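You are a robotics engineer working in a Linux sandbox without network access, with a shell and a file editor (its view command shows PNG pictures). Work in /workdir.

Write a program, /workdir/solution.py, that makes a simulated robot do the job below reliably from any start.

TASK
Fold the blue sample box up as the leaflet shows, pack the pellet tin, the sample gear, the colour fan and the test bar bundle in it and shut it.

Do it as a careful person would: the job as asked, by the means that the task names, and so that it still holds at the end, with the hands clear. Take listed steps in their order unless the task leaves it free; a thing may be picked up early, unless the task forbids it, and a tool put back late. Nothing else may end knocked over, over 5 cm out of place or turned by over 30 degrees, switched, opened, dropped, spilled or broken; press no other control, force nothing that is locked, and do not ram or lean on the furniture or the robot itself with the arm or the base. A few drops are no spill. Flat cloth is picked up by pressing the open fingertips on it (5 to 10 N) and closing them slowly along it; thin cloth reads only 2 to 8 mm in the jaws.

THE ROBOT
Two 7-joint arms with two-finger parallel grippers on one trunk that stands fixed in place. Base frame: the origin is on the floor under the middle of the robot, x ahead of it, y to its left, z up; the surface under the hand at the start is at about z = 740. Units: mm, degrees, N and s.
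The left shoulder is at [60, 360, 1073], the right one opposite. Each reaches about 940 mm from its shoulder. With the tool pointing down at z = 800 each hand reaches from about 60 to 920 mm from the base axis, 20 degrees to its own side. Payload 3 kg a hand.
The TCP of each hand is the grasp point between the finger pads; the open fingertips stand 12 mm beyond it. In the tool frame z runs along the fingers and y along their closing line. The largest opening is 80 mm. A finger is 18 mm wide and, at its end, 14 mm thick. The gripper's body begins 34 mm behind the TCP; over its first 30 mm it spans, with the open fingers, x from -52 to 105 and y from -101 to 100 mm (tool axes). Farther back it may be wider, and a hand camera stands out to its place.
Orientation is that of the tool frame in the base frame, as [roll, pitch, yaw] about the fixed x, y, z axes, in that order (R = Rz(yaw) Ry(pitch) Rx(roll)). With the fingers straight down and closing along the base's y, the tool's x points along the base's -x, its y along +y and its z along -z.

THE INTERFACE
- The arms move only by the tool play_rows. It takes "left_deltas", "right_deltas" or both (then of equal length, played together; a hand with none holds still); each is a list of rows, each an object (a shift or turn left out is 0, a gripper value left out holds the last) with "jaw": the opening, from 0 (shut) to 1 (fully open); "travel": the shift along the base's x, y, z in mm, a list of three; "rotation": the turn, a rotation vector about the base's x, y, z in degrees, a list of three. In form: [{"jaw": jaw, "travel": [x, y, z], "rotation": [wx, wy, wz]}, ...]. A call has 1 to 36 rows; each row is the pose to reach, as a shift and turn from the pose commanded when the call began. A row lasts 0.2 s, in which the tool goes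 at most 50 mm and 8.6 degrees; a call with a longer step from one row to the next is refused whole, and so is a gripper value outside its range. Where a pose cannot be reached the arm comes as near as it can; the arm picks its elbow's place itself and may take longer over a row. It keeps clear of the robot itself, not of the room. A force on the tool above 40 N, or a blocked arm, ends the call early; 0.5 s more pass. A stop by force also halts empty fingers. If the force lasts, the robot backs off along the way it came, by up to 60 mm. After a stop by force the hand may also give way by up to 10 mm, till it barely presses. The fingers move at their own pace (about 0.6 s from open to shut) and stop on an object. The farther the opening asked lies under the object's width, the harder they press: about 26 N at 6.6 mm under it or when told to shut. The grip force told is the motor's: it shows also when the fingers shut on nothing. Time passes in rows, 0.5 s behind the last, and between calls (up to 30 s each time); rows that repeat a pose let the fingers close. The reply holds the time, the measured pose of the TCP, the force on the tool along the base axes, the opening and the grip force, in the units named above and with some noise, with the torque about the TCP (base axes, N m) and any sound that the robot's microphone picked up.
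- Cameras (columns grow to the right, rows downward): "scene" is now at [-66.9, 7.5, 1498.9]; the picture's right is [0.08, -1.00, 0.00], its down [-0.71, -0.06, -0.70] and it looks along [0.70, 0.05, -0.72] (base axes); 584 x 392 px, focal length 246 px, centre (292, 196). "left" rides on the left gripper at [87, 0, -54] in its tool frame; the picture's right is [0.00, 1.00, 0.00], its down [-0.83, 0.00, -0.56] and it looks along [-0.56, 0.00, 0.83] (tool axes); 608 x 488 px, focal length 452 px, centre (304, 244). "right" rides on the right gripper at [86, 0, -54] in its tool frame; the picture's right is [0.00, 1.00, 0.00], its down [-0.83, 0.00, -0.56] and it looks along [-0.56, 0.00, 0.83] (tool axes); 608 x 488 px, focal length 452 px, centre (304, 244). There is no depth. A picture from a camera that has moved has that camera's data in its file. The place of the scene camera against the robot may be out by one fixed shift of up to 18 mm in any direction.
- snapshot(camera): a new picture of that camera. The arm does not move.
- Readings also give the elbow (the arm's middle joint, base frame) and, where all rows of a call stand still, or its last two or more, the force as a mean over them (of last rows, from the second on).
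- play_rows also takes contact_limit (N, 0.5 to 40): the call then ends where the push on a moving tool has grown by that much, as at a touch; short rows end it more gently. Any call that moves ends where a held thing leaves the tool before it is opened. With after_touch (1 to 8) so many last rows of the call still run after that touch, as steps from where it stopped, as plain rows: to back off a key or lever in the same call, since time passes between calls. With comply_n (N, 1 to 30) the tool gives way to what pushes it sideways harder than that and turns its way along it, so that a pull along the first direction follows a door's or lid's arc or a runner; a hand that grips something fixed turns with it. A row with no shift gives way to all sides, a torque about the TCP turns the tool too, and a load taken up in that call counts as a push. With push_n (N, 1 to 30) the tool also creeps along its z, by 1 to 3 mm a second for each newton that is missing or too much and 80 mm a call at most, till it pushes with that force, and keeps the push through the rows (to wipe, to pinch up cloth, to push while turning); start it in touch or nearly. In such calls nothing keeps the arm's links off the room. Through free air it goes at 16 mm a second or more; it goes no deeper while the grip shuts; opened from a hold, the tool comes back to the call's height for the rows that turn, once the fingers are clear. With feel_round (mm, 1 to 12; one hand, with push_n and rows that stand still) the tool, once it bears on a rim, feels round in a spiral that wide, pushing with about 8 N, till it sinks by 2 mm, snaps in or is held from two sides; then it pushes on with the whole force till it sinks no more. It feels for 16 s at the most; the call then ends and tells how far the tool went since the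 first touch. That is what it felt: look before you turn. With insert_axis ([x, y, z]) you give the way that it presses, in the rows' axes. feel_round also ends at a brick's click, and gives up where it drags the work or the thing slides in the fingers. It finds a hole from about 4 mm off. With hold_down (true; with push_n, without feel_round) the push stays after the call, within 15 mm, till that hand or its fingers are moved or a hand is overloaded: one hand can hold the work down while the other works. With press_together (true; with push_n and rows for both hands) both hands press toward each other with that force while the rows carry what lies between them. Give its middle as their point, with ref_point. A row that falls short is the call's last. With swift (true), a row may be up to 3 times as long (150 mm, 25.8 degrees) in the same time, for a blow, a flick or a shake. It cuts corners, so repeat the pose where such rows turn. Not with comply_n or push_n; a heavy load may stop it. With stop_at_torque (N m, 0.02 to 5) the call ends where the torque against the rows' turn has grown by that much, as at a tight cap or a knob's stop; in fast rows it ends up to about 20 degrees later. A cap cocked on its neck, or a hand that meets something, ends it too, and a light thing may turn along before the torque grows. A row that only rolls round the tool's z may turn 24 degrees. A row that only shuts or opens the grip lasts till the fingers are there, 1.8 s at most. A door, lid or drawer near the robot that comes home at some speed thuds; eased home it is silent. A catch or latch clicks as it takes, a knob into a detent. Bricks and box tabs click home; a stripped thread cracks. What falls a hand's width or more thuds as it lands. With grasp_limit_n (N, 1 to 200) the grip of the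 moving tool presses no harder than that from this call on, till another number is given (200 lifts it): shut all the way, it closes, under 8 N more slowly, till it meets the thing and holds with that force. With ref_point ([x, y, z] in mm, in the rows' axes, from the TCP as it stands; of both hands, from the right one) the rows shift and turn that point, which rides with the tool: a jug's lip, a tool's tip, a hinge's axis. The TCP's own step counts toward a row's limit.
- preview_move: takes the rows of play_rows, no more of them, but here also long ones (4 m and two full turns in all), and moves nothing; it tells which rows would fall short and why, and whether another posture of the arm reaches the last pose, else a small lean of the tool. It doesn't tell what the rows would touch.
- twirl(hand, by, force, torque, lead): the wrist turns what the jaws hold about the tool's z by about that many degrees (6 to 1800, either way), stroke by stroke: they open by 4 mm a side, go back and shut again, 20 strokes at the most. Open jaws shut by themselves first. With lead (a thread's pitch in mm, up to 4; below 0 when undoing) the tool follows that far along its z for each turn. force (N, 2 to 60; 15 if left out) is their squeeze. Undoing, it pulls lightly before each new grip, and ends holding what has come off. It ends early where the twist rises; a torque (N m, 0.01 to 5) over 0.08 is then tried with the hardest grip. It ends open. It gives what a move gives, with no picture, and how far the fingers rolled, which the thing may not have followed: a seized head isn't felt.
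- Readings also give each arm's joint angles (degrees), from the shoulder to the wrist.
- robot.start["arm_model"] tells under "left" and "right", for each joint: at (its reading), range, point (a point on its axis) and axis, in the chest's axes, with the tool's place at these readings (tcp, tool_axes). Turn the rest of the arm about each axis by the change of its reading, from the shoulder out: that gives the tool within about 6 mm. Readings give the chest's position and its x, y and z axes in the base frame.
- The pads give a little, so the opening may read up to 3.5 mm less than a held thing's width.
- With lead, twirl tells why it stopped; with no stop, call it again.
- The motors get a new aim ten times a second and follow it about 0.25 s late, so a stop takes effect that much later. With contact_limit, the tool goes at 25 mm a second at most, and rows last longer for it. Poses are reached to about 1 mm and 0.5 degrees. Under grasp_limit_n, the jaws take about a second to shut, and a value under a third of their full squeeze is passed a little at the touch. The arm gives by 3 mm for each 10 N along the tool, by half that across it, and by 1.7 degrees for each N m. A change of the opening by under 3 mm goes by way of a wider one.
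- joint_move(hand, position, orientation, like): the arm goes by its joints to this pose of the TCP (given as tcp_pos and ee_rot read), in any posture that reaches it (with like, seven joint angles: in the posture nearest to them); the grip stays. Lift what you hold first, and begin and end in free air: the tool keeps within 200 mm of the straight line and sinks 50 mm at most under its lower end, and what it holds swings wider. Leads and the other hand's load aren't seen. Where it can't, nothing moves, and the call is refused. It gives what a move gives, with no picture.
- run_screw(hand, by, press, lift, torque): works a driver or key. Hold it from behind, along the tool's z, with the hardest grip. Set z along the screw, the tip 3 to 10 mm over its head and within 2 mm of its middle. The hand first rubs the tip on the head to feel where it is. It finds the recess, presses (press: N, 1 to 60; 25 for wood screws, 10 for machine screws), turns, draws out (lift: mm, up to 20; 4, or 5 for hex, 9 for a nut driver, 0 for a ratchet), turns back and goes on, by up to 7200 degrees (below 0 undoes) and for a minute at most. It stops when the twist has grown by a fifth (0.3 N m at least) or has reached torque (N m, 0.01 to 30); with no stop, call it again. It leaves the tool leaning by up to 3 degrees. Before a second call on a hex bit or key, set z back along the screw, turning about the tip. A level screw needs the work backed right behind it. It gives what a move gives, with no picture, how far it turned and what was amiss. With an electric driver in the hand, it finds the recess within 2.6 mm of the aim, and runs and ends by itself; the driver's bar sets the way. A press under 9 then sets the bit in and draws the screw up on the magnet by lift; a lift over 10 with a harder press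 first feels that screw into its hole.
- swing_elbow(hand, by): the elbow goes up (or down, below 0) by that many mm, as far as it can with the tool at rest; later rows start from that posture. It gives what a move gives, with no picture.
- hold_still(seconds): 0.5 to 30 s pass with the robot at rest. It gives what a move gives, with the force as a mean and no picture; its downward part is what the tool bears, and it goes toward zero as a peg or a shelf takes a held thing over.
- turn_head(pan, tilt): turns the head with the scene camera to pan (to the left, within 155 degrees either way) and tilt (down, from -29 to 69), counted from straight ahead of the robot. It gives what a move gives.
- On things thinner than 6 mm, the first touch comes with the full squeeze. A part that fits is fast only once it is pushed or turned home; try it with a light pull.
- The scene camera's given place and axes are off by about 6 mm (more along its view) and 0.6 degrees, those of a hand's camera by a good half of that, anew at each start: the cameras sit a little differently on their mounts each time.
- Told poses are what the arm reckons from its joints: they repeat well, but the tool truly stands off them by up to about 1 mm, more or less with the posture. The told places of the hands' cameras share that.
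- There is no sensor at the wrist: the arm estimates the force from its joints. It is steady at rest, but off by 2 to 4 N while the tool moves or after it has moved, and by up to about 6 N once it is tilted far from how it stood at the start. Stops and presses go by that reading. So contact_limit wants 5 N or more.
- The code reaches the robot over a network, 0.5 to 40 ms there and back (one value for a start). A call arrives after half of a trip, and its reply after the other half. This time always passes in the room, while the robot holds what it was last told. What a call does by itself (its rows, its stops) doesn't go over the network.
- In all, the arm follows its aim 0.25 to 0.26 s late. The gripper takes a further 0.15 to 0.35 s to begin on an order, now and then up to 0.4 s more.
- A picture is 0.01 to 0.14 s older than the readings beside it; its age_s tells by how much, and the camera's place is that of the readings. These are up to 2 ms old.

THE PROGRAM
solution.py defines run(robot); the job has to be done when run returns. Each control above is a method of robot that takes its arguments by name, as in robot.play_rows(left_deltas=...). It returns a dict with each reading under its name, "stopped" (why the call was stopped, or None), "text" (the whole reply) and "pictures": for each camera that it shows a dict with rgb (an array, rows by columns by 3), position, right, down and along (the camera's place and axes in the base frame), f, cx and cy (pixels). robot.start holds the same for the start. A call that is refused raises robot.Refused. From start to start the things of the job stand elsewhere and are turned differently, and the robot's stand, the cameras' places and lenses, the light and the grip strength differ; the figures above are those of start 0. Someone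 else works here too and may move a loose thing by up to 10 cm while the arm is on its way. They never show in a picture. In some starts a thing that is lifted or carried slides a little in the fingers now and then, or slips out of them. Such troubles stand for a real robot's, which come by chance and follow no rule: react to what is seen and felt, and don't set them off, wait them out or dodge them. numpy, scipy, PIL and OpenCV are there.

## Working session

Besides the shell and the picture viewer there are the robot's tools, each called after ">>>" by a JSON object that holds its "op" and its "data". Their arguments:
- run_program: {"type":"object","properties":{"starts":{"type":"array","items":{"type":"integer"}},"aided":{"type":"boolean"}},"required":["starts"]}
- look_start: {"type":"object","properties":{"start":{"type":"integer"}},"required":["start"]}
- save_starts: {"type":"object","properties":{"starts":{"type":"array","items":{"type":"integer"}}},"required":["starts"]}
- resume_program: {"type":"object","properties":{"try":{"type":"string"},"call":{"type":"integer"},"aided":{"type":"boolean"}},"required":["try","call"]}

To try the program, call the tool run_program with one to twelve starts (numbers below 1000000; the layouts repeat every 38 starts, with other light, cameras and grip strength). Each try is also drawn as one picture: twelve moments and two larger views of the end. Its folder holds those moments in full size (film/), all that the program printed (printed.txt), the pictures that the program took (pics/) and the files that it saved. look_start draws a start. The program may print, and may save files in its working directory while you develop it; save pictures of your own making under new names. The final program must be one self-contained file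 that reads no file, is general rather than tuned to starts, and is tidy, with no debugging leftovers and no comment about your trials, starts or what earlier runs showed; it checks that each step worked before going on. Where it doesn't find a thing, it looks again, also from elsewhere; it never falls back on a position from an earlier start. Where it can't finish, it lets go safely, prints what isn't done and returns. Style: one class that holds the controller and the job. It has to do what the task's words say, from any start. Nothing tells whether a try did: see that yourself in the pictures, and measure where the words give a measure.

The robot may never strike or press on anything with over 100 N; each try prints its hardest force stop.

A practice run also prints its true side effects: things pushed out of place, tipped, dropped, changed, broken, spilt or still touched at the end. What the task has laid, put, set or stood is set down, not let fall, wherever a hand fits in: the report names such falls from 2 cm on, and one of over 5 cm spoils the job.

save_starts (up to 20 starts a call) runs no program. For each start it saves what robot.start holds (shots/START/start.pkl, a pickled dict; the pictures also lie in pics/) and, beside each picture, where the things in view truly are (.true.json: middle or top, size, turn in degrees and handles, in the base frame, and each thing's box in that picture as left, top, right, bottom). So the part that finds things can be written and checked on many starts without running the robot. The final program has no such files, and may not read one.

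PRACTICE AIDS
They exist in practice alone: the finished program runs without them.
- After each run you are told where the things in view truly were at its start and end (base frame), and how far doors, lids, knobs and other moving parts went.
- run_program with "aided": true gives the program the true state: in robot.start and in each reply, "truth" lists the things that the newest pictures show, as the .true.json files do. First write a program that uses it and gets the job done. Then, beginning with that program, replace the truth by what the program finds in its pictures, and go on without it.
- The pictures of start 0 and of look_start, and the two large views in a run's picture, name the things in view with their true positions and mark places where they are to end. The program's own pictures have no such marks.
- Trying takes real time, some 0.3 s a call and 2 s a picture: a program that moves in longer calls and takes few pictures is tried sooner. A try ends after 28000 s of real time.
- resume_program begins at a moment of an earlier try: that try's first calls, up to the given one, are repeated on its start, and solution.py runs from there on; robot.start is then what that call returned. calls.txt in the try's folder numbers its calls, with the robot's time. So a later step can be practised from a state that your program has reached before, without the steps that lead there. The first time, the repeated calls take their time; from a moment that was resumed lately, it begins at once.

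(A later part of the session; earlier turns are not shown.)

```bash
cd /workdir; ls -R runs/002_start0; cat runs/002_start0/calls.txt; head -c 2500 runs/002_start0/printed.txt
```

```text
runs/002_start0:
calls.txt
film
film.png
pics
printed.txt
solution.py

runs/002_start0/film:
00_0s.png
01_0s.png
02_5s.png
03_5s.png
04_11s.png
05_11s.png
06_11s.png
07_11s.png
08_17s.png
09_17s.png
10_19s.png
11_19s.png

runs/002_start0/pics:
000_left.json
000_left.png
000_right.json
000_right.png
000_scene.json
000_scene.png
003_left.json
003_left.png
006_left.json
006_left.png
008_left.json
008_left.png
010_left.json
010_left.png
012_left.json
012_left.png
015_left.json
015_left.png
016_scene.json
016_scene.png
018_left.json
018_left.png
020_left.json
020_left.png
023_left.json
023_left.png
025_left.json
025_left.png
1 1.4 s play_rows
2 3.9 s play_rows
3 3.9 s snapshot
4 5.1 s play_rows
5 5.1 s snapshot
6 6.6 s play_rows
7 6.6 s snapshot
8 8.6 s play_rows
9 8.6 s snapshot
10 9.9 s play_rows
11 10.0 s snapshot
12 11.3 s play_rows
13 11.3 s snapshot
14 11.4 s snapshot
15 13.9 s play_rows
16 13.9 s snapshot
17 15.3 s play_rows
18 15.3 s snapshot
19 17.4 s play_rows
20 17.5 s snapshot
21 18.8 s play_rows
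22 18.8 s snapshot
t: 1.4
left_tcp_pos: [556.9, 260.5, 1040.1]
left_ee_rot: [-180.0, 0.0, -179.9]
left_force: [-0.6, 0.0, -0.5]
left_wrist_torque: [0.04, -0.02, 0.02]
left_gripper_width: 79.9
left_gripper_force: 0.1
left_joint angles: [6.9, -5.0, 4.4, 129.2, 0.5, 55.8, 11.1]
left_elbow: [113.2, 347.0, 1395.1]
right_tcp_pos: [499.7, -300.0, 1040.2]
right_ee_rot: [179.9, 0.1, -179.9]
right_force: [-1.1, -0.6, 0.3]
right_wrist_torque: [0.02, -0.11, -0.06]
right_gripper_width: 79.9
right_gripper_force: 0.1
right_joint angles: [7.0, -15.8, 0.7, 140.8, 0.4, 54.9, 7.4]
right_elbow: [53.1, -359.9, 1400.1]
right joints allow a turn about the tool's z of: [120.0, -260.0]
chest position: [0.0, 0.0, 1073.1]
chest axes: [[1.0, -0.0001, -0.0002], [0.0001, 1.0, -0.0001], [0.0002, 0.0001, 1.0]]
head pan, tilt: [4.5, 45.7] ['stopped', 'text', 't', 'left_tcp_pos', 'left_ee_rot', 'left_force', 'left_wrist_torque', 'left_gripper_width', 'left_gripper_force', 'left_joint angles', 'left_elbow', 'right_tcp_pos', 'right_ee_rot', 'right_force', 'right_wrist_torque', 'right_gripper_width', 'right_gripper_force', 'right_joint angles', 'right_elbow', "right joints allow a turn about the tool's z of", 'chest position', 'chest axes', 'head pan, tilt', 'truth', 'pictures'] []
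t: 3.9
left_tcp_pos: [739.9, 170.5, 1050.0]
left_ee_rot: [179.8, 34.8, 180.0]
left_force: [-1.8, 0.1, 1.4]
left_wrist_torque: [-0.08, -0.24, -0.03]
left_gripper_width: 79.9
left_gripper_force: 0.1
left_joint angles: [13.9, 16.6, 1.3, 111.4, -27.2, 20.2, 38.0]
left_elbow: [224.0, 316.8, 1352.1]
right_tcp_pos: [499.9, -299.9, 1040.1]
right_ee_rot: [180.0, 0.0, -179.9]
right_force: [0.0, -1.3, 0.0]
right_wrist_torque: [0.05, -0.03, -0.13]
right_gripper_width: 79.9
right_gripper_force: 0.0
right_joint angles: [7.0, -15.7, 0.7, 140.6, 0.2, 55.1, 7.5]
right_elbow: [53.9, -360.0, 1399.9]
left joints allow a turn about the tool's z of: [260.0, -140.0]
chest position: [-0.2, -0.1, 1073.1]
chest axes: [[1.0, 0.0, 0.0], [0.0, 1.0, 0.0], [0.0, 0.0, 1.0]]
head pan, tilt: [4.5, 45.7] ['stopped', 'text', 't', 'left_tcp_pos', 'left_ee_rot', 'left_force', 'left_wrist_torque', 'left_gripper_width', 'left_gripper_force', 'left_joint angles', 'left_elbow', 'right_tcp_pos', 'right_ee_rot', 'right_force', 'right_wrist_torque', 'right_gripper_width', 'right_gripper_force', 'right_joint angles', 'right_elbow', "left joints allow a turn about the tool's z of", 'chest position', 'chest axes', 'head pan, tilt', 'truth', 'pictures'] []
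t: 5.1
left_tcp_pos: [739
```

View /workdir/runs/002_start0/film.png

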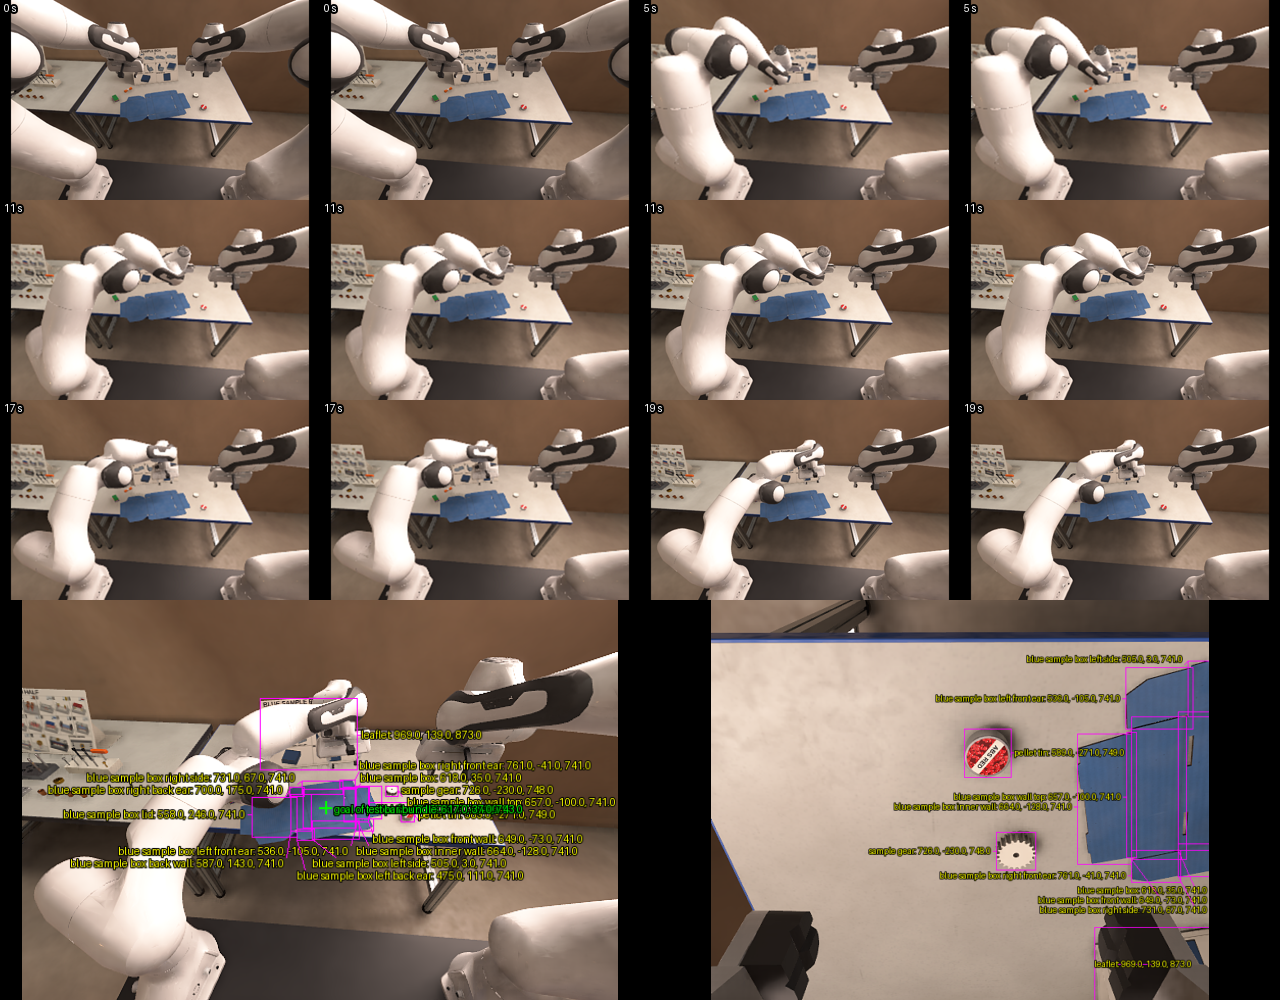

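```bash
cd /workdir; cat > mont.py <<'E'
import sys
from PIL import Image, ImageDraw
def mont(fs,out,cols=3,rot=False,scale=1):
    ims=[Image.open(f).convert('RGB') for f in fs]
    if rot: ims=[i.rotate(180) if 'scene' not in f else i for i,f in zip(ims,fs)]
    ims=[i.resize((int(i.width*scale),int(i.height*scale)),Image.LANCZOS) for i in ims]
    w=max(i.width for i in ims);h=max(i.height for i in ims)
    cols=min(cols,len(ims))
    W=Image.new('RGB',(cols*w,((len(ims)+cols-1)//cols)*h))
    for k,i in enumerate(ims):
        ImageDraw.Draw(i).text((3,3),fs[k].split('/')[-1],fill=(255,255,0))
        W.paste(i,((k%cols)*w,(k//cols)*h))
    W.save(out)
if __name__=='__main__':
    mont(sys.argv[4:],'/workdir/pics/m.png',int(sys.argv[1]),int(sys.argv[2]),float(sys.argv[3]))
E
python3 mont.py 2 1 1.6 runs/002_start0/pics/0{03,06,08,10}_left.png
```

```text
(no output)
```

View /workdir/pics/m.png

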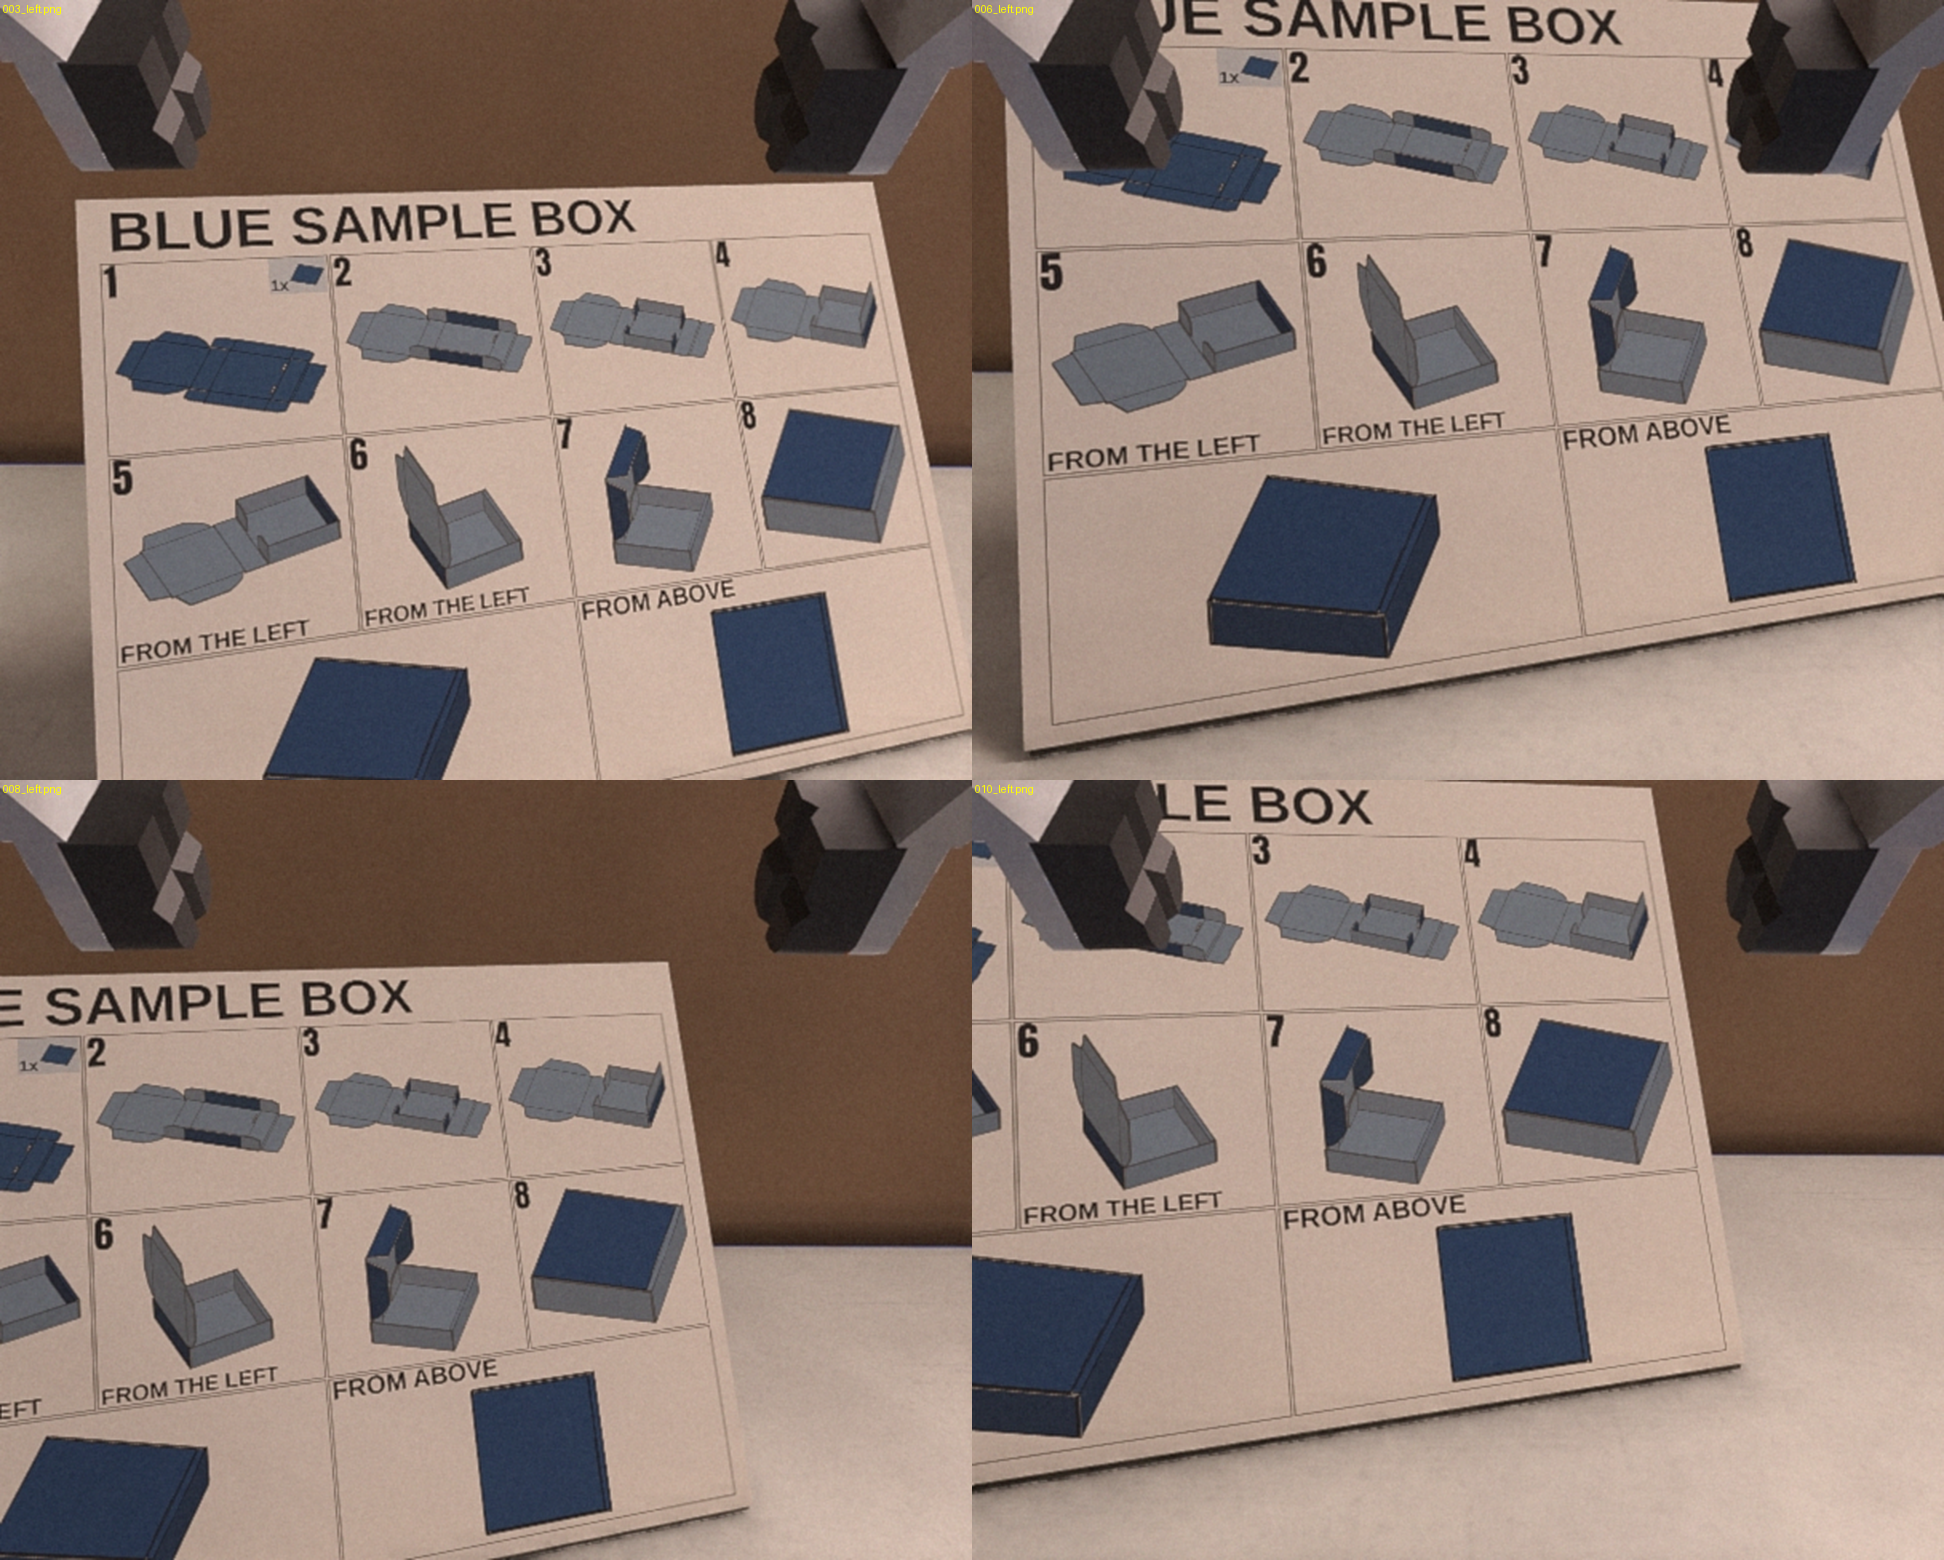

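```bash
cd /workdir; cat > ortho.py <<'E'
import json,numpy as np,cv2
def load(f):
    d=json.load(open(f.replace('.png','.json'))); d['rgb']=cv2.imread(f)[:,:,::-1].copy(); return d
def proj(c,P):
    Q=P-np.array(c['position']); z=Q@np.array(c['along'])
    return np.stack([c['cx']+c['f']*(Q@np.array(c['right']))/z,c['cy']+c['f']*(Q@np.array(c['down']))/z],-1)
if __name__=='__main__':
    a=np.radians(15.8);c0=np.array([618,35,743.])
    S=3
    v,u=np.meshgrid(np.arange(360,-220,-1/S),np.arange(160,-160,-1/S))
    P=c0+np.stack([u*np.cos(a)-v*np.sin(a),u*np.sin(a)+v*np.cos(a),0*u],-1)
    out=np.zeros(u.shape+(3,),np.uint8);best=np.full(u.shape,1e9)
    for n in (18,20,23,25):
        c=load(f'runs/002_start0/pics/0{n}_left.png');p=proj(c,P).astype(np.float32)
        im=cv2.remap(c['rgb'],p[...,0]-.5,p[...,1]-.5,cv2.INTER_CUBIC)
        d=np.abs(p[...,0]-304);m=d<best;out[m]=im[m];best[m]=d[m]
    out=np.clip(out*1.4,0,255).astype(np.uint8)
    for k in range(-200,360,50):
        x=int((360-k)*S);cv2.line(out,(x,0),(x,12),(255,0,0));cv2.putText(out,str(k),(x,25),0,.5,(255,0,0))
    for k in range(-150,160,50):
        x=int((160-k)*S);cv2.line(out,(0,x),(12,x),(255,0,0));cv2.putText(out,str(k),(14,x),0,.5,(255,0,0))
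    cv2.imwrite('pics/o.png',out[:,:,::-1])
E
python3 ortho.py
```

```text
(no output)
```

View /workdir/pics/o.png

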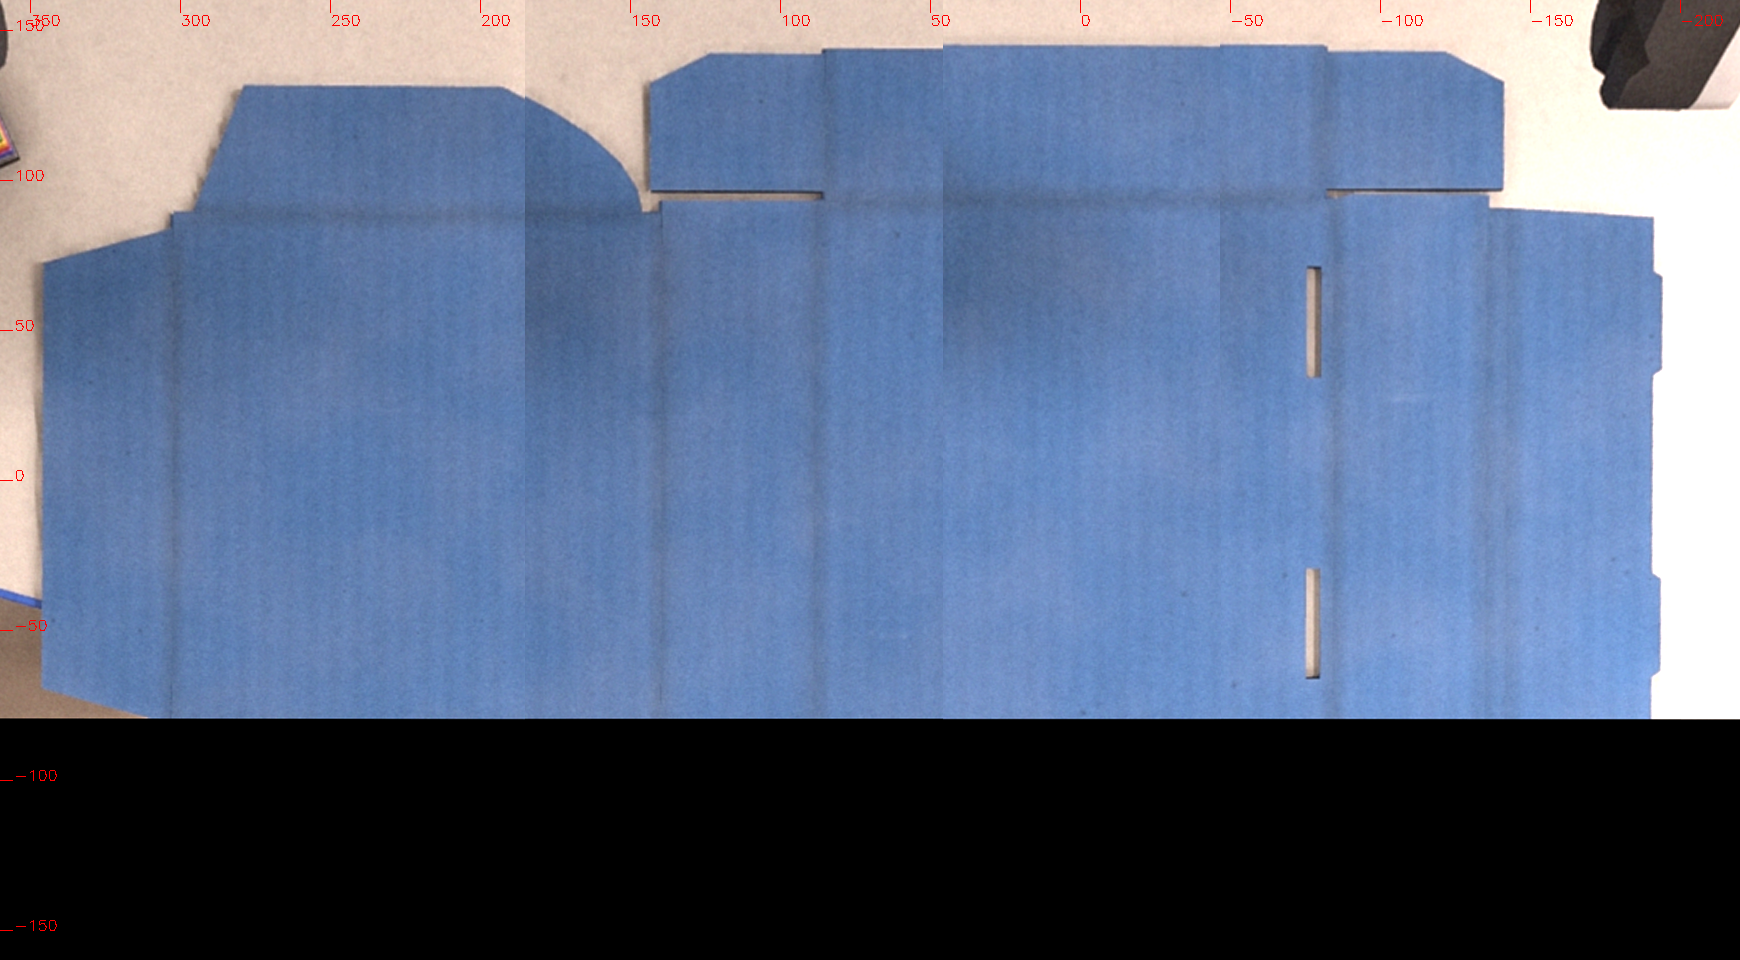

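```bash
cd /workdir; pip list 2>/dev/null | head -60; cat > lib0.py <<'E'
import numpy as np, cv2, time
from scipy.spatial.transform import Rotation as Rot
DOWN=np.diag([-1.,1,-1])
def rx(a): return Rot.from_euler('x',a,degrees=True).as_matrix()
def ry(a): return Rot.from_euler('y',a,degrees=True).as_matrix()
def rz(a): return Rot.from_euler('z',a,degrees=True).as_matrix()
def cs(a): return np.cos(np.radians(a))
def sn(a): return np.sin(np.radians(a))
np.set_printoptions(precision=1,suppress=True,linewidth=200)
SH={'left side':'LS','right side':'RS','left front ear':'LFE','right front ear':'RFE','left back ear':'LBE','right back ear':'RBE','front wall':'FW','wall top':'WT','inner wall':'IW','back wall':'BW','lid':'LID','lid flap':'FL','left lid wing':'LW','right lid wing':'RW'}
class B:
    def __init__(s,robot):
        s.r=robot; s.last=robot.start; s.p={};s.R={}
        for h in('left','right'): s.sync(h)
        s.frame()
    def sync(s,h):
        s.p[h]=np.array(s.last[h+'_tcp_pos'],float)
        s.R[h]=Rot.from_euler('xyz',s.last[h+'_ee_rot'],degrees=True).as_matrix()
    def T(s): return {t['name']:t for t in s.last['truth']}
    def frame(s):
        b=s.T()['blue sample box']; s.O=np.array(b['centre'][:2]+[740.]); s.A=rz(b['yaw'])
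    def tip(s,h):
        R=Rot.from_euler('xyz',s.last[h+'_ee_rot'],degrees=True).as_matrix()
        return s.A.T@(np.array(s.last[h+'_tcp_pos'])+12*R[:,2]-s.O)
    def log(s,tag=''):
        T=s.T(); b=T.get('blue sample box',{})
        print(f"{tag} t={s.last['t']}",*[f"{h[0]}{s.tip(h)} F{s.A.T@np.array(s.last[h+'_force'])}" for h in('left','right')],'box',b.get('centre'),b.get('yaw'),b.get('tilt'),' '.join(f"{v}={T['blue sample box '+k]['now']:.0f}" for k,v in SH.items() if 'blue sample box '+k in T),s.last['stopped'] or '', *[l for l in s.last['text'].split('\n') if not l.startswith(('t:','left_','right_','chest','head','left joints','right joints'))])
    def path(s,h,way,jaw=None,v=40,hold=0,tag='',**kw):
        """way: list of (tip position in box frame, R in box frame or None)"""
        p0,R0=s.p[h],s.R[h]; p,R=p0,R0; rows=[]
        for q,Q in way:
            Q=R if Q is None else s.A@Q
            q=s.O+s.A@np.array(q,float)-12*Q[:,2]
            w=Rot.from_matrix(Q@R.T).as_rotvec()
            n=int(max(1,np.ceil(np.linalg.norm(q-p)/v),np.ceil(np.degrees(np.linalg.norm(w))/8)))
            for i in range(1,n+1): rows.append((p+(q-p)*i/n,Rot.from_rotvec(w*i/n).as_matrix()@R))
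            p,R=q,Q
        rows+=[rows[-1]]*hold
        for k in range(0,len(rows),36):
            ch=rows[k:k+36]
            rr=[dict(travel=(a-s.p[h]).tolist(),rotation=Rot.from_matrix(b@s.R[h].T).as_rotvec(degrees=True).tolist()) for a,b in ch]
            if jaw is not None:
                for r in rr:r['jaw']=jaw
            s.last=s.r.play_rows(**{h+'_deltas':rr},**kw)
            s.p[h],s.R[h]=ch[-1]
            if s.last['stopped']: s.sync(h); break
        s.log(tag)
    def go(s,h,q,Q=None,**kw): s.path(h,[(q,Q)],**kw)
    def snap(s,*cams):
        for c in cams: s.last=s.r.snapshot(camera=c)
E
cat lib0.py > solution.py; cat >> solution.py <<'E'
def run(robot):
    b=B(robot); t0=time.time()
    b.go('left',[100,20,60],DOWN,jaw=.5)
    b.go('left',[100,20,10])
    for z in (5,4,3,2,1,0,-1,-2): b.go('left',[100,20,z],hold=2)
    b.go('right',[-160,0,60],DOWN,jaw=0)
    b.go('right',[-160,0,8])
    for z in (3,2,1,0,-1,0.5): b.go('right',[-160,0,z],hold=2)
    b.snap('right','scene')
    for u in (-154,-153,-152,-151,-150): b.go('right',[u,0,0.5],hold=2)
    for a in (5,10,20,30,45,60,75,90):
        b.go('right',[-91.5-9-49.5*cs(a),0,0.5+47*sn(a)],v=5,tag=a)
    b.snap('right')
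    b.go('right',[-160,0,45],v=10)
    b.snap('right','scene')
    b.last=robot.hold_still(seconds=3);b.log()
    print(time.time()-t0)
E
```

```text
(no output)
```

>>> {"op": "run_program", "data": {"starts": [0], "aided": true}}

```text
start 0: the program ran to its end; ended at 41 s after 38 calls; force stops 0; side effects: sb box is still touched; sb box right side is still touched; picture: runs/003_start0/film.png
truly, at the start (base frame, mm): blue sample box middle [618.0, 35.0, 741.0], turned 16.0 degrees; pellet tin middle [589.0, -271.0, 749.0], turned -36.0 degrees; blue sample box inside top [617.0, 37.0, 743.0], turned 16.0 degrees; sample gear middle [726.0, -230.0, 748.0], turned 174.0 degrees; colour fan middle [639.0, 438.0, 748.0], turned -140.0 degrees; test bar bundle middle [752.0, 361.0, 748.0], turned -43.0 degrees; blue sample box lid middle [558.0, 246.0, 741.0], turned to 0.0 degrees (shut 90.0, open 0.0); blue sample box inner wall middle [664.0, -128.0, 741.0], turned to 0.0 degrees (shut 90.0, open 0.0); blue sample box wall top middle [657.0, -100.0, 741.0], turned to -0.0 degrees (shut 90.0, open 0.0); blue sample box left front ear middle [536.0, -105.0, 741.0], turned to -0.0 degrees (shut 90.0, open 0.0); blue sample box lid flap middle [530.0, 345.0, 741.0], turned to 0.0 degrees (shut 90.0, open 0.0); blue sample box front wall middle [649.0, -73.0, 741.0], turned to -0.0 degrees (shut 90.0, open 0.0); blue sample box right lid wing middle [660.0, 279.0, 741.0], turned to 0.0 degrees (shut 90.0, open 0.0); blue sample box left lid wing middle [454.0, 220.0, 741.0], turned to 0.0 degrees (shut 90.0, open 0.0); blue sample box back wall middle [587.0, 143.0, 741.0], turned to -0.0 degrees (shut 90.0, open 0.0); blue sample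 box right back ear middle [700.0, 175.0, 741.0], turned to 0.0 degrees (shut 90.0, open 0.0)
truly, at the end (base frame, mm): blue sample box middle [633.0, 41.0, 741.0], turned 16.0 degrees; pellet tin middle [589.0, -271.0, 749.0], turned -36.0 degrees; blue sample box inside top [632.0, 42.0, 743.0], turned 16.0 degrees; colour fan middle [639.0, 438.0, 748.0], turned -140.0 degrees; test bar bundle middle [752.0, 361.0, 748.0], turned -43.0 degrees; blue sample box right side middle [745.0, 73.0, 742.0], turned to 0.4 degrees (shut 90.0, open 0.0); blue sample box left side middle [520.0, 8.0, 742.0], turned to 0.1 degrees (shut 90.0, open 0.0); blue sample box right back ear middle [714.0, 180.0, 742.0], turned to 0.5 degrees (shut 90.0, open 0.0); blue sample box back wall middle [602.0, 148.0, 742.0], turned to 0.2 degrees (shut 90.0, open 0.0); blue sample box right front ear middle [776.0, -35.0, 742.0], turned to 0.1 degrees (shut 90.0, open 0.0); blue sample box left front ear middle [551.0, -100.0, 742.0], turned to 0.0 degrees (shut 90.0, open 0.0); blue sample box left back ear middle [489.0, 116.0, 742.0], turned to 0.0 degrees (shut 90.0, open 0.0); blue sample box front wall middle [664.0, -67.0, 742.0], turned to 0.3 degrees (shut 90.0, open 0.0); blue sample box right lid wing middle [674.0, 284.0, 742.0], turned to 1.3 degrees (shut 90.0, open 0.0); blue sample box lid middle [572.0, 251.0, 742.0], turned to -0.2 degrees (shut 90.0, open 0.0); blue sample box left lid wing middle [469.0, 225.0, 742.0], turned to 0.0 degrees (shut 90.0, open 0.0)
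truly, parts that move: blue sample box lid turns from 90 (shut) to 0 (open) degrees: 0 at the start, -0.2 to 0.4 on the way, -0.2 at the end; blue sample box inner wall turns from 90 (shut) to 0 (open) degrees: 0 at the start, 0 to 0 on the way, -0 at the end; blue sample box wall top turns from 90 (shut) to 0 (open) degrees: -0 at the start, -0 to -0 on the way, -0 at the end; blue sample box left front ear turns from 90 (shut) to 0 (open) degrees: -0 at the start, -0 to -0 on the way, 0 at the end; blue sample box lid flap turns from 90 (shut) to 0 (open) degrees: 0 at the start, 0 to 0 on the way, 0 at the end; blue sample box front wall turns from 90 (shut) to 0 (open) degrees: -0 at the start, -0 to 0.9 on the way, 0.3 at the end; blue sample box right lid wing turns from 90 (shut) to 0 (open) degrees: 0 at the start, 0 to 1.6 on the way, 1.3 at the end; blue sample box left lid wing turns from 90 (shut) to 0 (open) degrees: 0 at the start, 0 to 0 on the way, 0 at the end
=0 LBE=0 RBE=0 FW=0 BW=0 LID=-0 LW=-0 RW=0 
 t=27.1 l[100.6  18.9   2.9] F[-3.1  1.4 10.5] r[-151.3    0.2    1.2] F[-1.1 -0.4  0.5] box [619.0, 35.0, 741.0] 16.0 0 LS=-0 RS=0 RFE=0 LBE=0 RBE=0 FW=0 BW=0 LID=-0 LW=-0 RW=0 
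 t=28.2 l[100.7  18.9   2.9] F[-1.9  0.6  9.8] r[-150.4   -0.3    0.5] F[-2.8 -0.   0. ] box [619.0, 35.0, 742.0] 16.0 0 LS=-0 RS=0 RFE=0 LBE=0 RBE=0 FW=0 BW=0 LID=-0 LW=-0 RW=0 
5 t=28.9 l[101.   18.5   3.2] F[-1.1  0.2  9.5] r[-150.3   -0.5    4.5] F[-2.3 -1.3  0.1] box [619.0, 35.0, 743.0] 16.0 1 LS=0 RS=1 RFE=0 LBE=0 RBE=0 FW=0 BW=0 LID=-0 LW=-0 RW=0 
10 t=29.7 l[101.2  18.4   3.2] F[-0.6  0.9  9.3] r[-149.9   -0.2    8.8] F[-3.6 -1.7  0.8] box [619.0, 35.0, 745.0] 16.0 2 LS=0 RS=2 RFE=0 LBE=0 RBE=0 FW=0 BW=1 LID=-0 LW=-0 RW=0 
20 t=30.6 l[101.6  18.6   3.3] F[0.1 0.8 9.3] r[-148.9   -0.1   15.8] F[-6.1 -1.1 -0.2] box [620.0, 35.0, 747.0] 16.0 4 LS=1 RS=4 RFE=0 LBE=0 RBE=0 FW=0 BW=1 LID=-0 LW=-0 RW=0 
30 t=31.6 l[103.3  19.1   3.2] F[3.  0.1 7.7] r[-146.7    0.1   23.5] F[-10.5  -0.5   1.3] box [622.0, 36.0, 750.0] 16.0 5 LS=1 RS=5 RFE=0 LBE=0 RBE=0 FW=0 BW=2 LID=-0 LW=-0 RW=1 
45 t=32.7 l[103.8  19.5   4.1] F[ 4.4  1.1 10.4] r[-138.6   -0.1   32.9] F[-11.8  -1.8   0.4] box [629.0, 38.0, 752.0] 16.0 7 LS=5 RS=7 RFE=0 LBE=0 RBE=0 FW=1 BW=2 LID=0 LW=-0 RW=2 
60 t=33.8 l[102.2  19.4   3. ] F[ 1.8  1.8 11.4] r[-125.4    0.2   41.2] F[-0.4 -0.4  0.4] box [633.0, 41.0, 741.0] 16.0 0 LS=0 RS=0 RFE=0 LBE=0 RBE=0 FW=0 BW=0 LID=-0 LW=0 RW=1 
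75 t=35.0 l[102.2  19.4   3.1] F[ 1.5  1.6 10.7] r[-119.1    0.    43.7] F[-0.7 -1.5  0.4] box [633.0, 41.0, 741.0] 16.0 0 LS=0 RS=0 RFE=0 LBE=0 RBE=0 FW=0 BW=0 LID=-0 LW=0 RW=1  right hand out of reach, approached as far as the arm can: row 3 (row 3: the arm would meet the other arm; short by 7.0 mm and 0.0 degrees)
90 t=35.7 l[102.2  19.4   3.1] F[ 1.4  1.5 10.8] r[-119.2    0.1   43.6] F[-0.1 -1.4  0.1] box [633.0, 41.0, 741.0] 16.0 0 LS=0 RS=0 RFE=0 LBE=0 RBE=0 FW=0 BW=0 LID=-0 LW=0 RW=1  right hand out of reach, approached as far as the arm can: row 1 (row 1: the arm would meet the other arm; short by 4.0 mm and 0.0 degrees)
 t=37.5 l[102.   19.3   3.1] F[ 1.2  2.3 10.4] r[-178.9    0.    41.4] F[-0.4 -0.8  2.2] box [633.0, 41.0, 741.0] 16.0 0 LS=0 RS=0 LFE=0 RFE=0 LBE=0 RBE=0 FW=0 BW=0 LID=-0 LW=0 RW=1 
 t=41.1 l[102.   19.2   3.1] F[ 0.7  1.8 10.2] r[-178.8   -0.    41.4] F[-0.2 -0.6  1.7] box [633.0, 41.0, 741.0] 16.0 0 LS=0 RS=0 LFE=0 RFE=0 LBE=0 RBE=0 FW=0 BW=0 LID=-0 LW=0 RW=1 
45.9650764465332
```

```bash
cd /workdir; d=$(ls -d runs/* | tail -1); cat $d/printed.txt | sed 's/ [A-Z]*=-\?0\b//g'; ls $d/pics
```

```text
 t=2.4 l[99.9 20.1 60. ] F[-1.7  0.8  1.2] r[ -70.6 -210.   280.5] F[-1.2 -0.1  1.1] box [618.0, 35.0, 741.0] 16.0 0 
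 t=3.3 l[99.7 19.6 10.6] F[-1.  -0.   1.9] r[ -70.7 -209.8  280.3] F[-0.9 -0.1  0.2] box [618.0, 35.0, 741.0] 16.0 0 
 t=4.5 l[99.6 19.5  5. ] F[-1.2 -0.1  1. ] r[ -70.5 -209.9  280.2] F[ 0.1 -1.2  0. ] box [618.0, 35.0, 741.0] 16.0 0 
 t=5.6 l[99.7 19.5  4.2] F[ 0.3 -0.4  1.5] r[ -70.4 -209.9  280.2] F[ 0.4 -1.5  1. ] box [618.0, 35.0, 741.0] 16.0 0 
 t=6.7 l[99.8 19.5  3.2] F[-0.5  1.   1.8] r[ -70.5 -209.9  280.2] F[ 0.5 -1.4  1.4] box [618.0, 35.0, 741.0] 16.0 0 
 t=7.9 l[99.9 19.4  3.1] F[-0.5  0.9  4.2] r[ -70.5 -209.9  280.2] F[ 0.4 -1.8  1.1] box [618.0, 35.0, 741.0] 16.0 0 
 t=9.0 l[99.9 19.4  3.1] F[-1.6  1.9  6.3] r[ -70.6 -209.9  280.3] F[ 0.3 -1.2  0.9] box [618.0, 35.0, 741.0] 16.0 0 
 t=10.2 l[99.9 19.3  3.1] F[-2.5  2.2  8. ] r[ -70.6 -209.9  280.3] F[-0.2 -1.1  0.6] box [618.0, 35.0, 741.0] 16.0 0 
 t=11.3 l[100.   19.3   3.1] F[-2.8  2.8 10.5] r[ -70.7 -209.8  280.3] F[-0.7 -0.9  0.1] box [618.0, 35.0, 741.0] 16.0 0 
 t=12.4 l[100.3  19.1   3. ] F[-3.7  3.4 11.6] r[ -70.7 -209.8  280.4] F[-0.5 -0.8 -0.2] box [618.0, 35.0, 741.0] 16.0 0 
 t=14.6 l[100.4  19.    2.9] F[-3.3  1.2 11.4] r[-160.7   -0.    59.9] F[-0.4 -0.5  1.6] box [619.0, 35.0, 741.0] 16.0 0 
 t=15.5 l[100.5  18.9   2.9] F[-3.2  1.8 10.6] r[-160.3   -0.2    8. ] F[-1.2 -1.2  1.5] box [619.0, 35.0, 741.0] 16.0 0 
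 t=16.7 l[100.5  18.9   2.9] F[-2.9  2.1 10.9] r[-160.7   -0.2    3.3] F[ 0.7 -1.3  1. ] box [619.0, 35.0, 741.0] 16.0 0 
 t=17.8 l[100.5  18.9   2.9] F[-2.9  2.  10.7] r[-160.2   -0.5    2.5] F[ 0.  -0.3 -0.2] box [619.0, 35.0, 741.0] 16.0 0 
 t=19.0 l[100.5  18.9   2.9] F[-2.9  2.  10.4] r[-160.2   -0.4    1.6] F[-0.4 -0.2  0.6] box [619.0, 35.0, 741.0] 16.0 0 
 t=20.1 l[100.5  18.9   2.9] F[-2.7  1.9 10.3] r[-160.4   -0.4    0.3] F[-0.5 -0.2  0.7] box [619.0, 35.0, 741.0] 16.0 0 
 t=21.2 l[100.5  18.9   2.9] F[-2.9  1.9 10.2] r[-160.5   -0.1   -0.7] F[ 0.2  0.6 -0.2] box [619.0, 35.0, 741.0] 16.0 0 
 t=22.4 l[100.5  18.9   2.9] F[-2.7  1.7 10. ] r[-160.7   -0.3    0.7] F[-0.2 -0.2  0.2] box [619.0, 35.0, 741.0] 16.0 0 
 t=23.6 l[100.5  18.9   2.9] F[-2.7  1.7 10.4] r[-154.8   -0.3    0.7] F[-0.6 -1.2  0.5] box [619.0, 35.0, 741.0] 16.0 0 
 t=24.8 l[100.5  18.9   2.9] F[-3.   1.7 10.4] r[-152.9   -0.5    1. ] F[-0.3 -1.7  0.1] box [619.0, 35.0, 741.0] 16.0 0 
 t=25.9 l[100.6  18.9   2.9] F[-3.1  1.6 10.4] r[-152.1    0.3    1.1] F[-1.6  0.1  1.8] box [619.0, 35.0, 741.0] 16.0 0 
 t=27.1 l[100.6  18.9   2.9] F[-3.1  1.4 10.5] r[-151.3    0.2    1.2] F[-1.1 -0.4  0.5] box [619.0, 35.0, 741.0] 16.0 0 
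 t=28.2 l[100.7  18.9   2.9] F[-1.9  0.6  9.8] r[-150.4   -0.3    0.5] F[-2.8 -0.   0. ] box [619.0, 35.0, 742.0] 16.0 0 
5 t=28.9 l[101.   18.5   3.2] F[-1.1  0.2  9.5] r[-150.3   -0.5    4.5] F[-2.3 -1.3  0.1] box [619.0, 35.0, 743.0] 16.0 1 RS=1 
10 t=29.7 l[101.2  18.4   3.2] F[-0.6  0.9  9.3] r[-149.9   -0.2    8.8] F[-3.6 -1.7  0.8] box [619.0, 35.0, 745.0] 16.0 2 RS=2 BW=1 
20 t=30.6 l[101.6  18.6   3.3] F[0.1 0.8 9.3] r[-148.9   -0.1   15.8] F[-6.1 -1.1 -0.2] box [620.0, 35.0, 747.0] 16.0 4 LS=1 RS=4 BW=1 
30 t=31.6 l[103.3  19.1   3.2] F[3.  0.1 7.7] r[-146.7    0.1   23.5] F[-10.5  -0.5   1.3] box [622.0, 36.0, 750.0] 16.0 5 LS=1 RS=5 BW=2 RW=1 
45 t=32.7 l[103.8  19.5   4.1] F[ 4.4  1.1 10.4] r[-138.6   -0.1   32.9] F[-11.8  -1.8   0.4] box [629.0, 38.0, 752.0] 16.0 7 LS=5 RS=7 FW=1 BW=2 RW=2 
60 t=33.8 l[102.2  19.4   3. ] F[ 1.8  1.8 11.4] r[-125.4    0.2   41.2] F[-0.4 -0.4  0.4] box [633.0, 41.0, 741.0] 16.0 0 RW=1 
75 t=35.0 l[102.2  19.4   3.1] F[ 1.5  1.6 10.7] r[-119.1    0.    43.7] F[-0.7 -1.5  0.4] box [633.0, 41.0, 741.0] 16.0 0 RW=1  right hand out of reach, approached as far as the arm can: row 3 (row 3: the arm would meet the other arm; short by 7.0 mm and 0.0 degrees)
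90 t=35.7 l[102.2  19.4   3.1] F[ 1.4  1.5 10.8] r[-119.2    0.1   43.6] F[-0.1 -1.4  0.1] box [633.0, 41.0, 741.0] 16.0 0 RW=1  right hand out of reach, approached as far as the arm can: row 1 (row 1: the arm would meet the other arm; short by 4.0 mm and 0.0 degrees)
 t=37.5 l[102.   19.3   3.1] F[ 1.2  2.3 10.4] r[-178.9    0.    41.4] F[-0.4 -0.8  2.2] box [633.0, 41.0, 741.0] 16.0 0 RW=1 
 t=41.1 l[102.   19.2   3.1] F[ 0.7  1.8 10.2] r[-178.8   -0.    41.4] F[-0.2 -0.6  1.7] box [633.0, 41.0, 741.0] 16.0 0 RW=1 
45.9650764465332
000_left.json
000_left.png
000_right.json
000_right.png
000_scene.json
000_scene.png
023_right.json
023_right.png
024_scene.json
024_scene.png
040_right.json
040_right.png
042_right.json
042_right.png
043_scene.json
043_scene.png
```

```bash
cd /workdir; python3 - <<'E'
s=open('lib0.py').read()
s=s.replace("class B:","""_f=open('log.txt','w')
def print(*a):
    _f.write(' '.join(str(x) for x in a)+'\\n'); _f.flush()
def ori(yaw=0,lu=0,lv=0):
    \"\"\"body leans by lu toward +u and lv toward +v\"\"\"
    return Rot.from_rotvec([-lv,lu,0],degrees=True).as_matrix()@rz(yaw)@DOWN
class B:""")
s=s.replace("""if 'blue sample box '+k in T)""","""if 'blue sample box '+k in T and abs(T['blue sample box '+k]['now'])>.5)""")
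s+='''    def prev(s,h,way):
        rr=[]
        for q,Q in way:
            Q=s.R[h] if Q is None else s.A@Q
            q=s.O+s.A@np.array(q,float)-12*Q[:,2]
            rr.append(dict(travel=(q-s.p[h]).tolist(),rotation=Rot.from_matrix(Q@s.R[h].T).as_rotvec(degrees=True).tolist()))
        return s.r.preview_move(**{h+'_deltas':rr})
'''
open('lib0.py','w').write(s)
E
cat lib0.py > solution.py; cat >> solution.py <<'E'
def run(robot):
    b=B(robot); t0=time.time()
    b.go('right',[0,-280,80],DOWN,jaw=0)
    for name,L in (('def',ori()),('out',ori(-90)),('def',ori()),('in45',ori(90,0,45))):
        b.go('left',[0,0,80],L,jaw=.5)
        print(b.last['left_joint angles'])
        for n2,R in (('def',ori()),('def20',ori(0,0,-20)),('out',ori(90)),('out10',ori(90,0,-10)),('in45',ori(-90,0,-45)),('in30',ori(-90,0,-30))):
            r=b.prev('right',[([0,-280,80],R),([0,0,80],R)])
            print(name,n2,r['text'], list(r.keys()) if n2=='def' else '')
    b.go('left',[50,50,30],ori(90,0,30))
    b.go('left',[50,50,0],v=5,hold=2)
    b.go('right',[-160,-40,60],ori(0,0,0),jaw=0)
    b.go('right',[-160,-40,0])
    b.snap('right','left')
    for u in (-152,-151,-150): b.go('right',[u,-40,0],hold=2)
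    for a in (5,10,20,30,45,60,75,90):
        b.go('right',[-91.5-9-50*cs(a),-40,48*sn(a)],v=5,tag=a)
    b.go('right',[-160,-40,35],v=10)
    b.go('right',[-160,-40,20],v=10)
    b.snap('right','left','scene')
    b.last=robot.hold_still(seconds=3);b.log()
    for u in (-100,-90,-80,-70):
        b.path('right',[([-130,-40,25],None),([u,-40,35],None)],v=6,hold=2,tag='push')
        b.go('right',[-160,-40,30],v=10,hold=2)
    b.last=robot.hold_still(seconds=10);b.log()
    print(time.time()-t0)
E
cat > last.sh <<'E'
d=$(ls -d /workdir/runs/* | tail -1); echo $d; cat $d/log.txt; cat $d/printed.txt | tail -20; ls $d/pics | grep png | tr '\n' ' '; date
E
chmod +x last.sh
```

```text
(no output)
```

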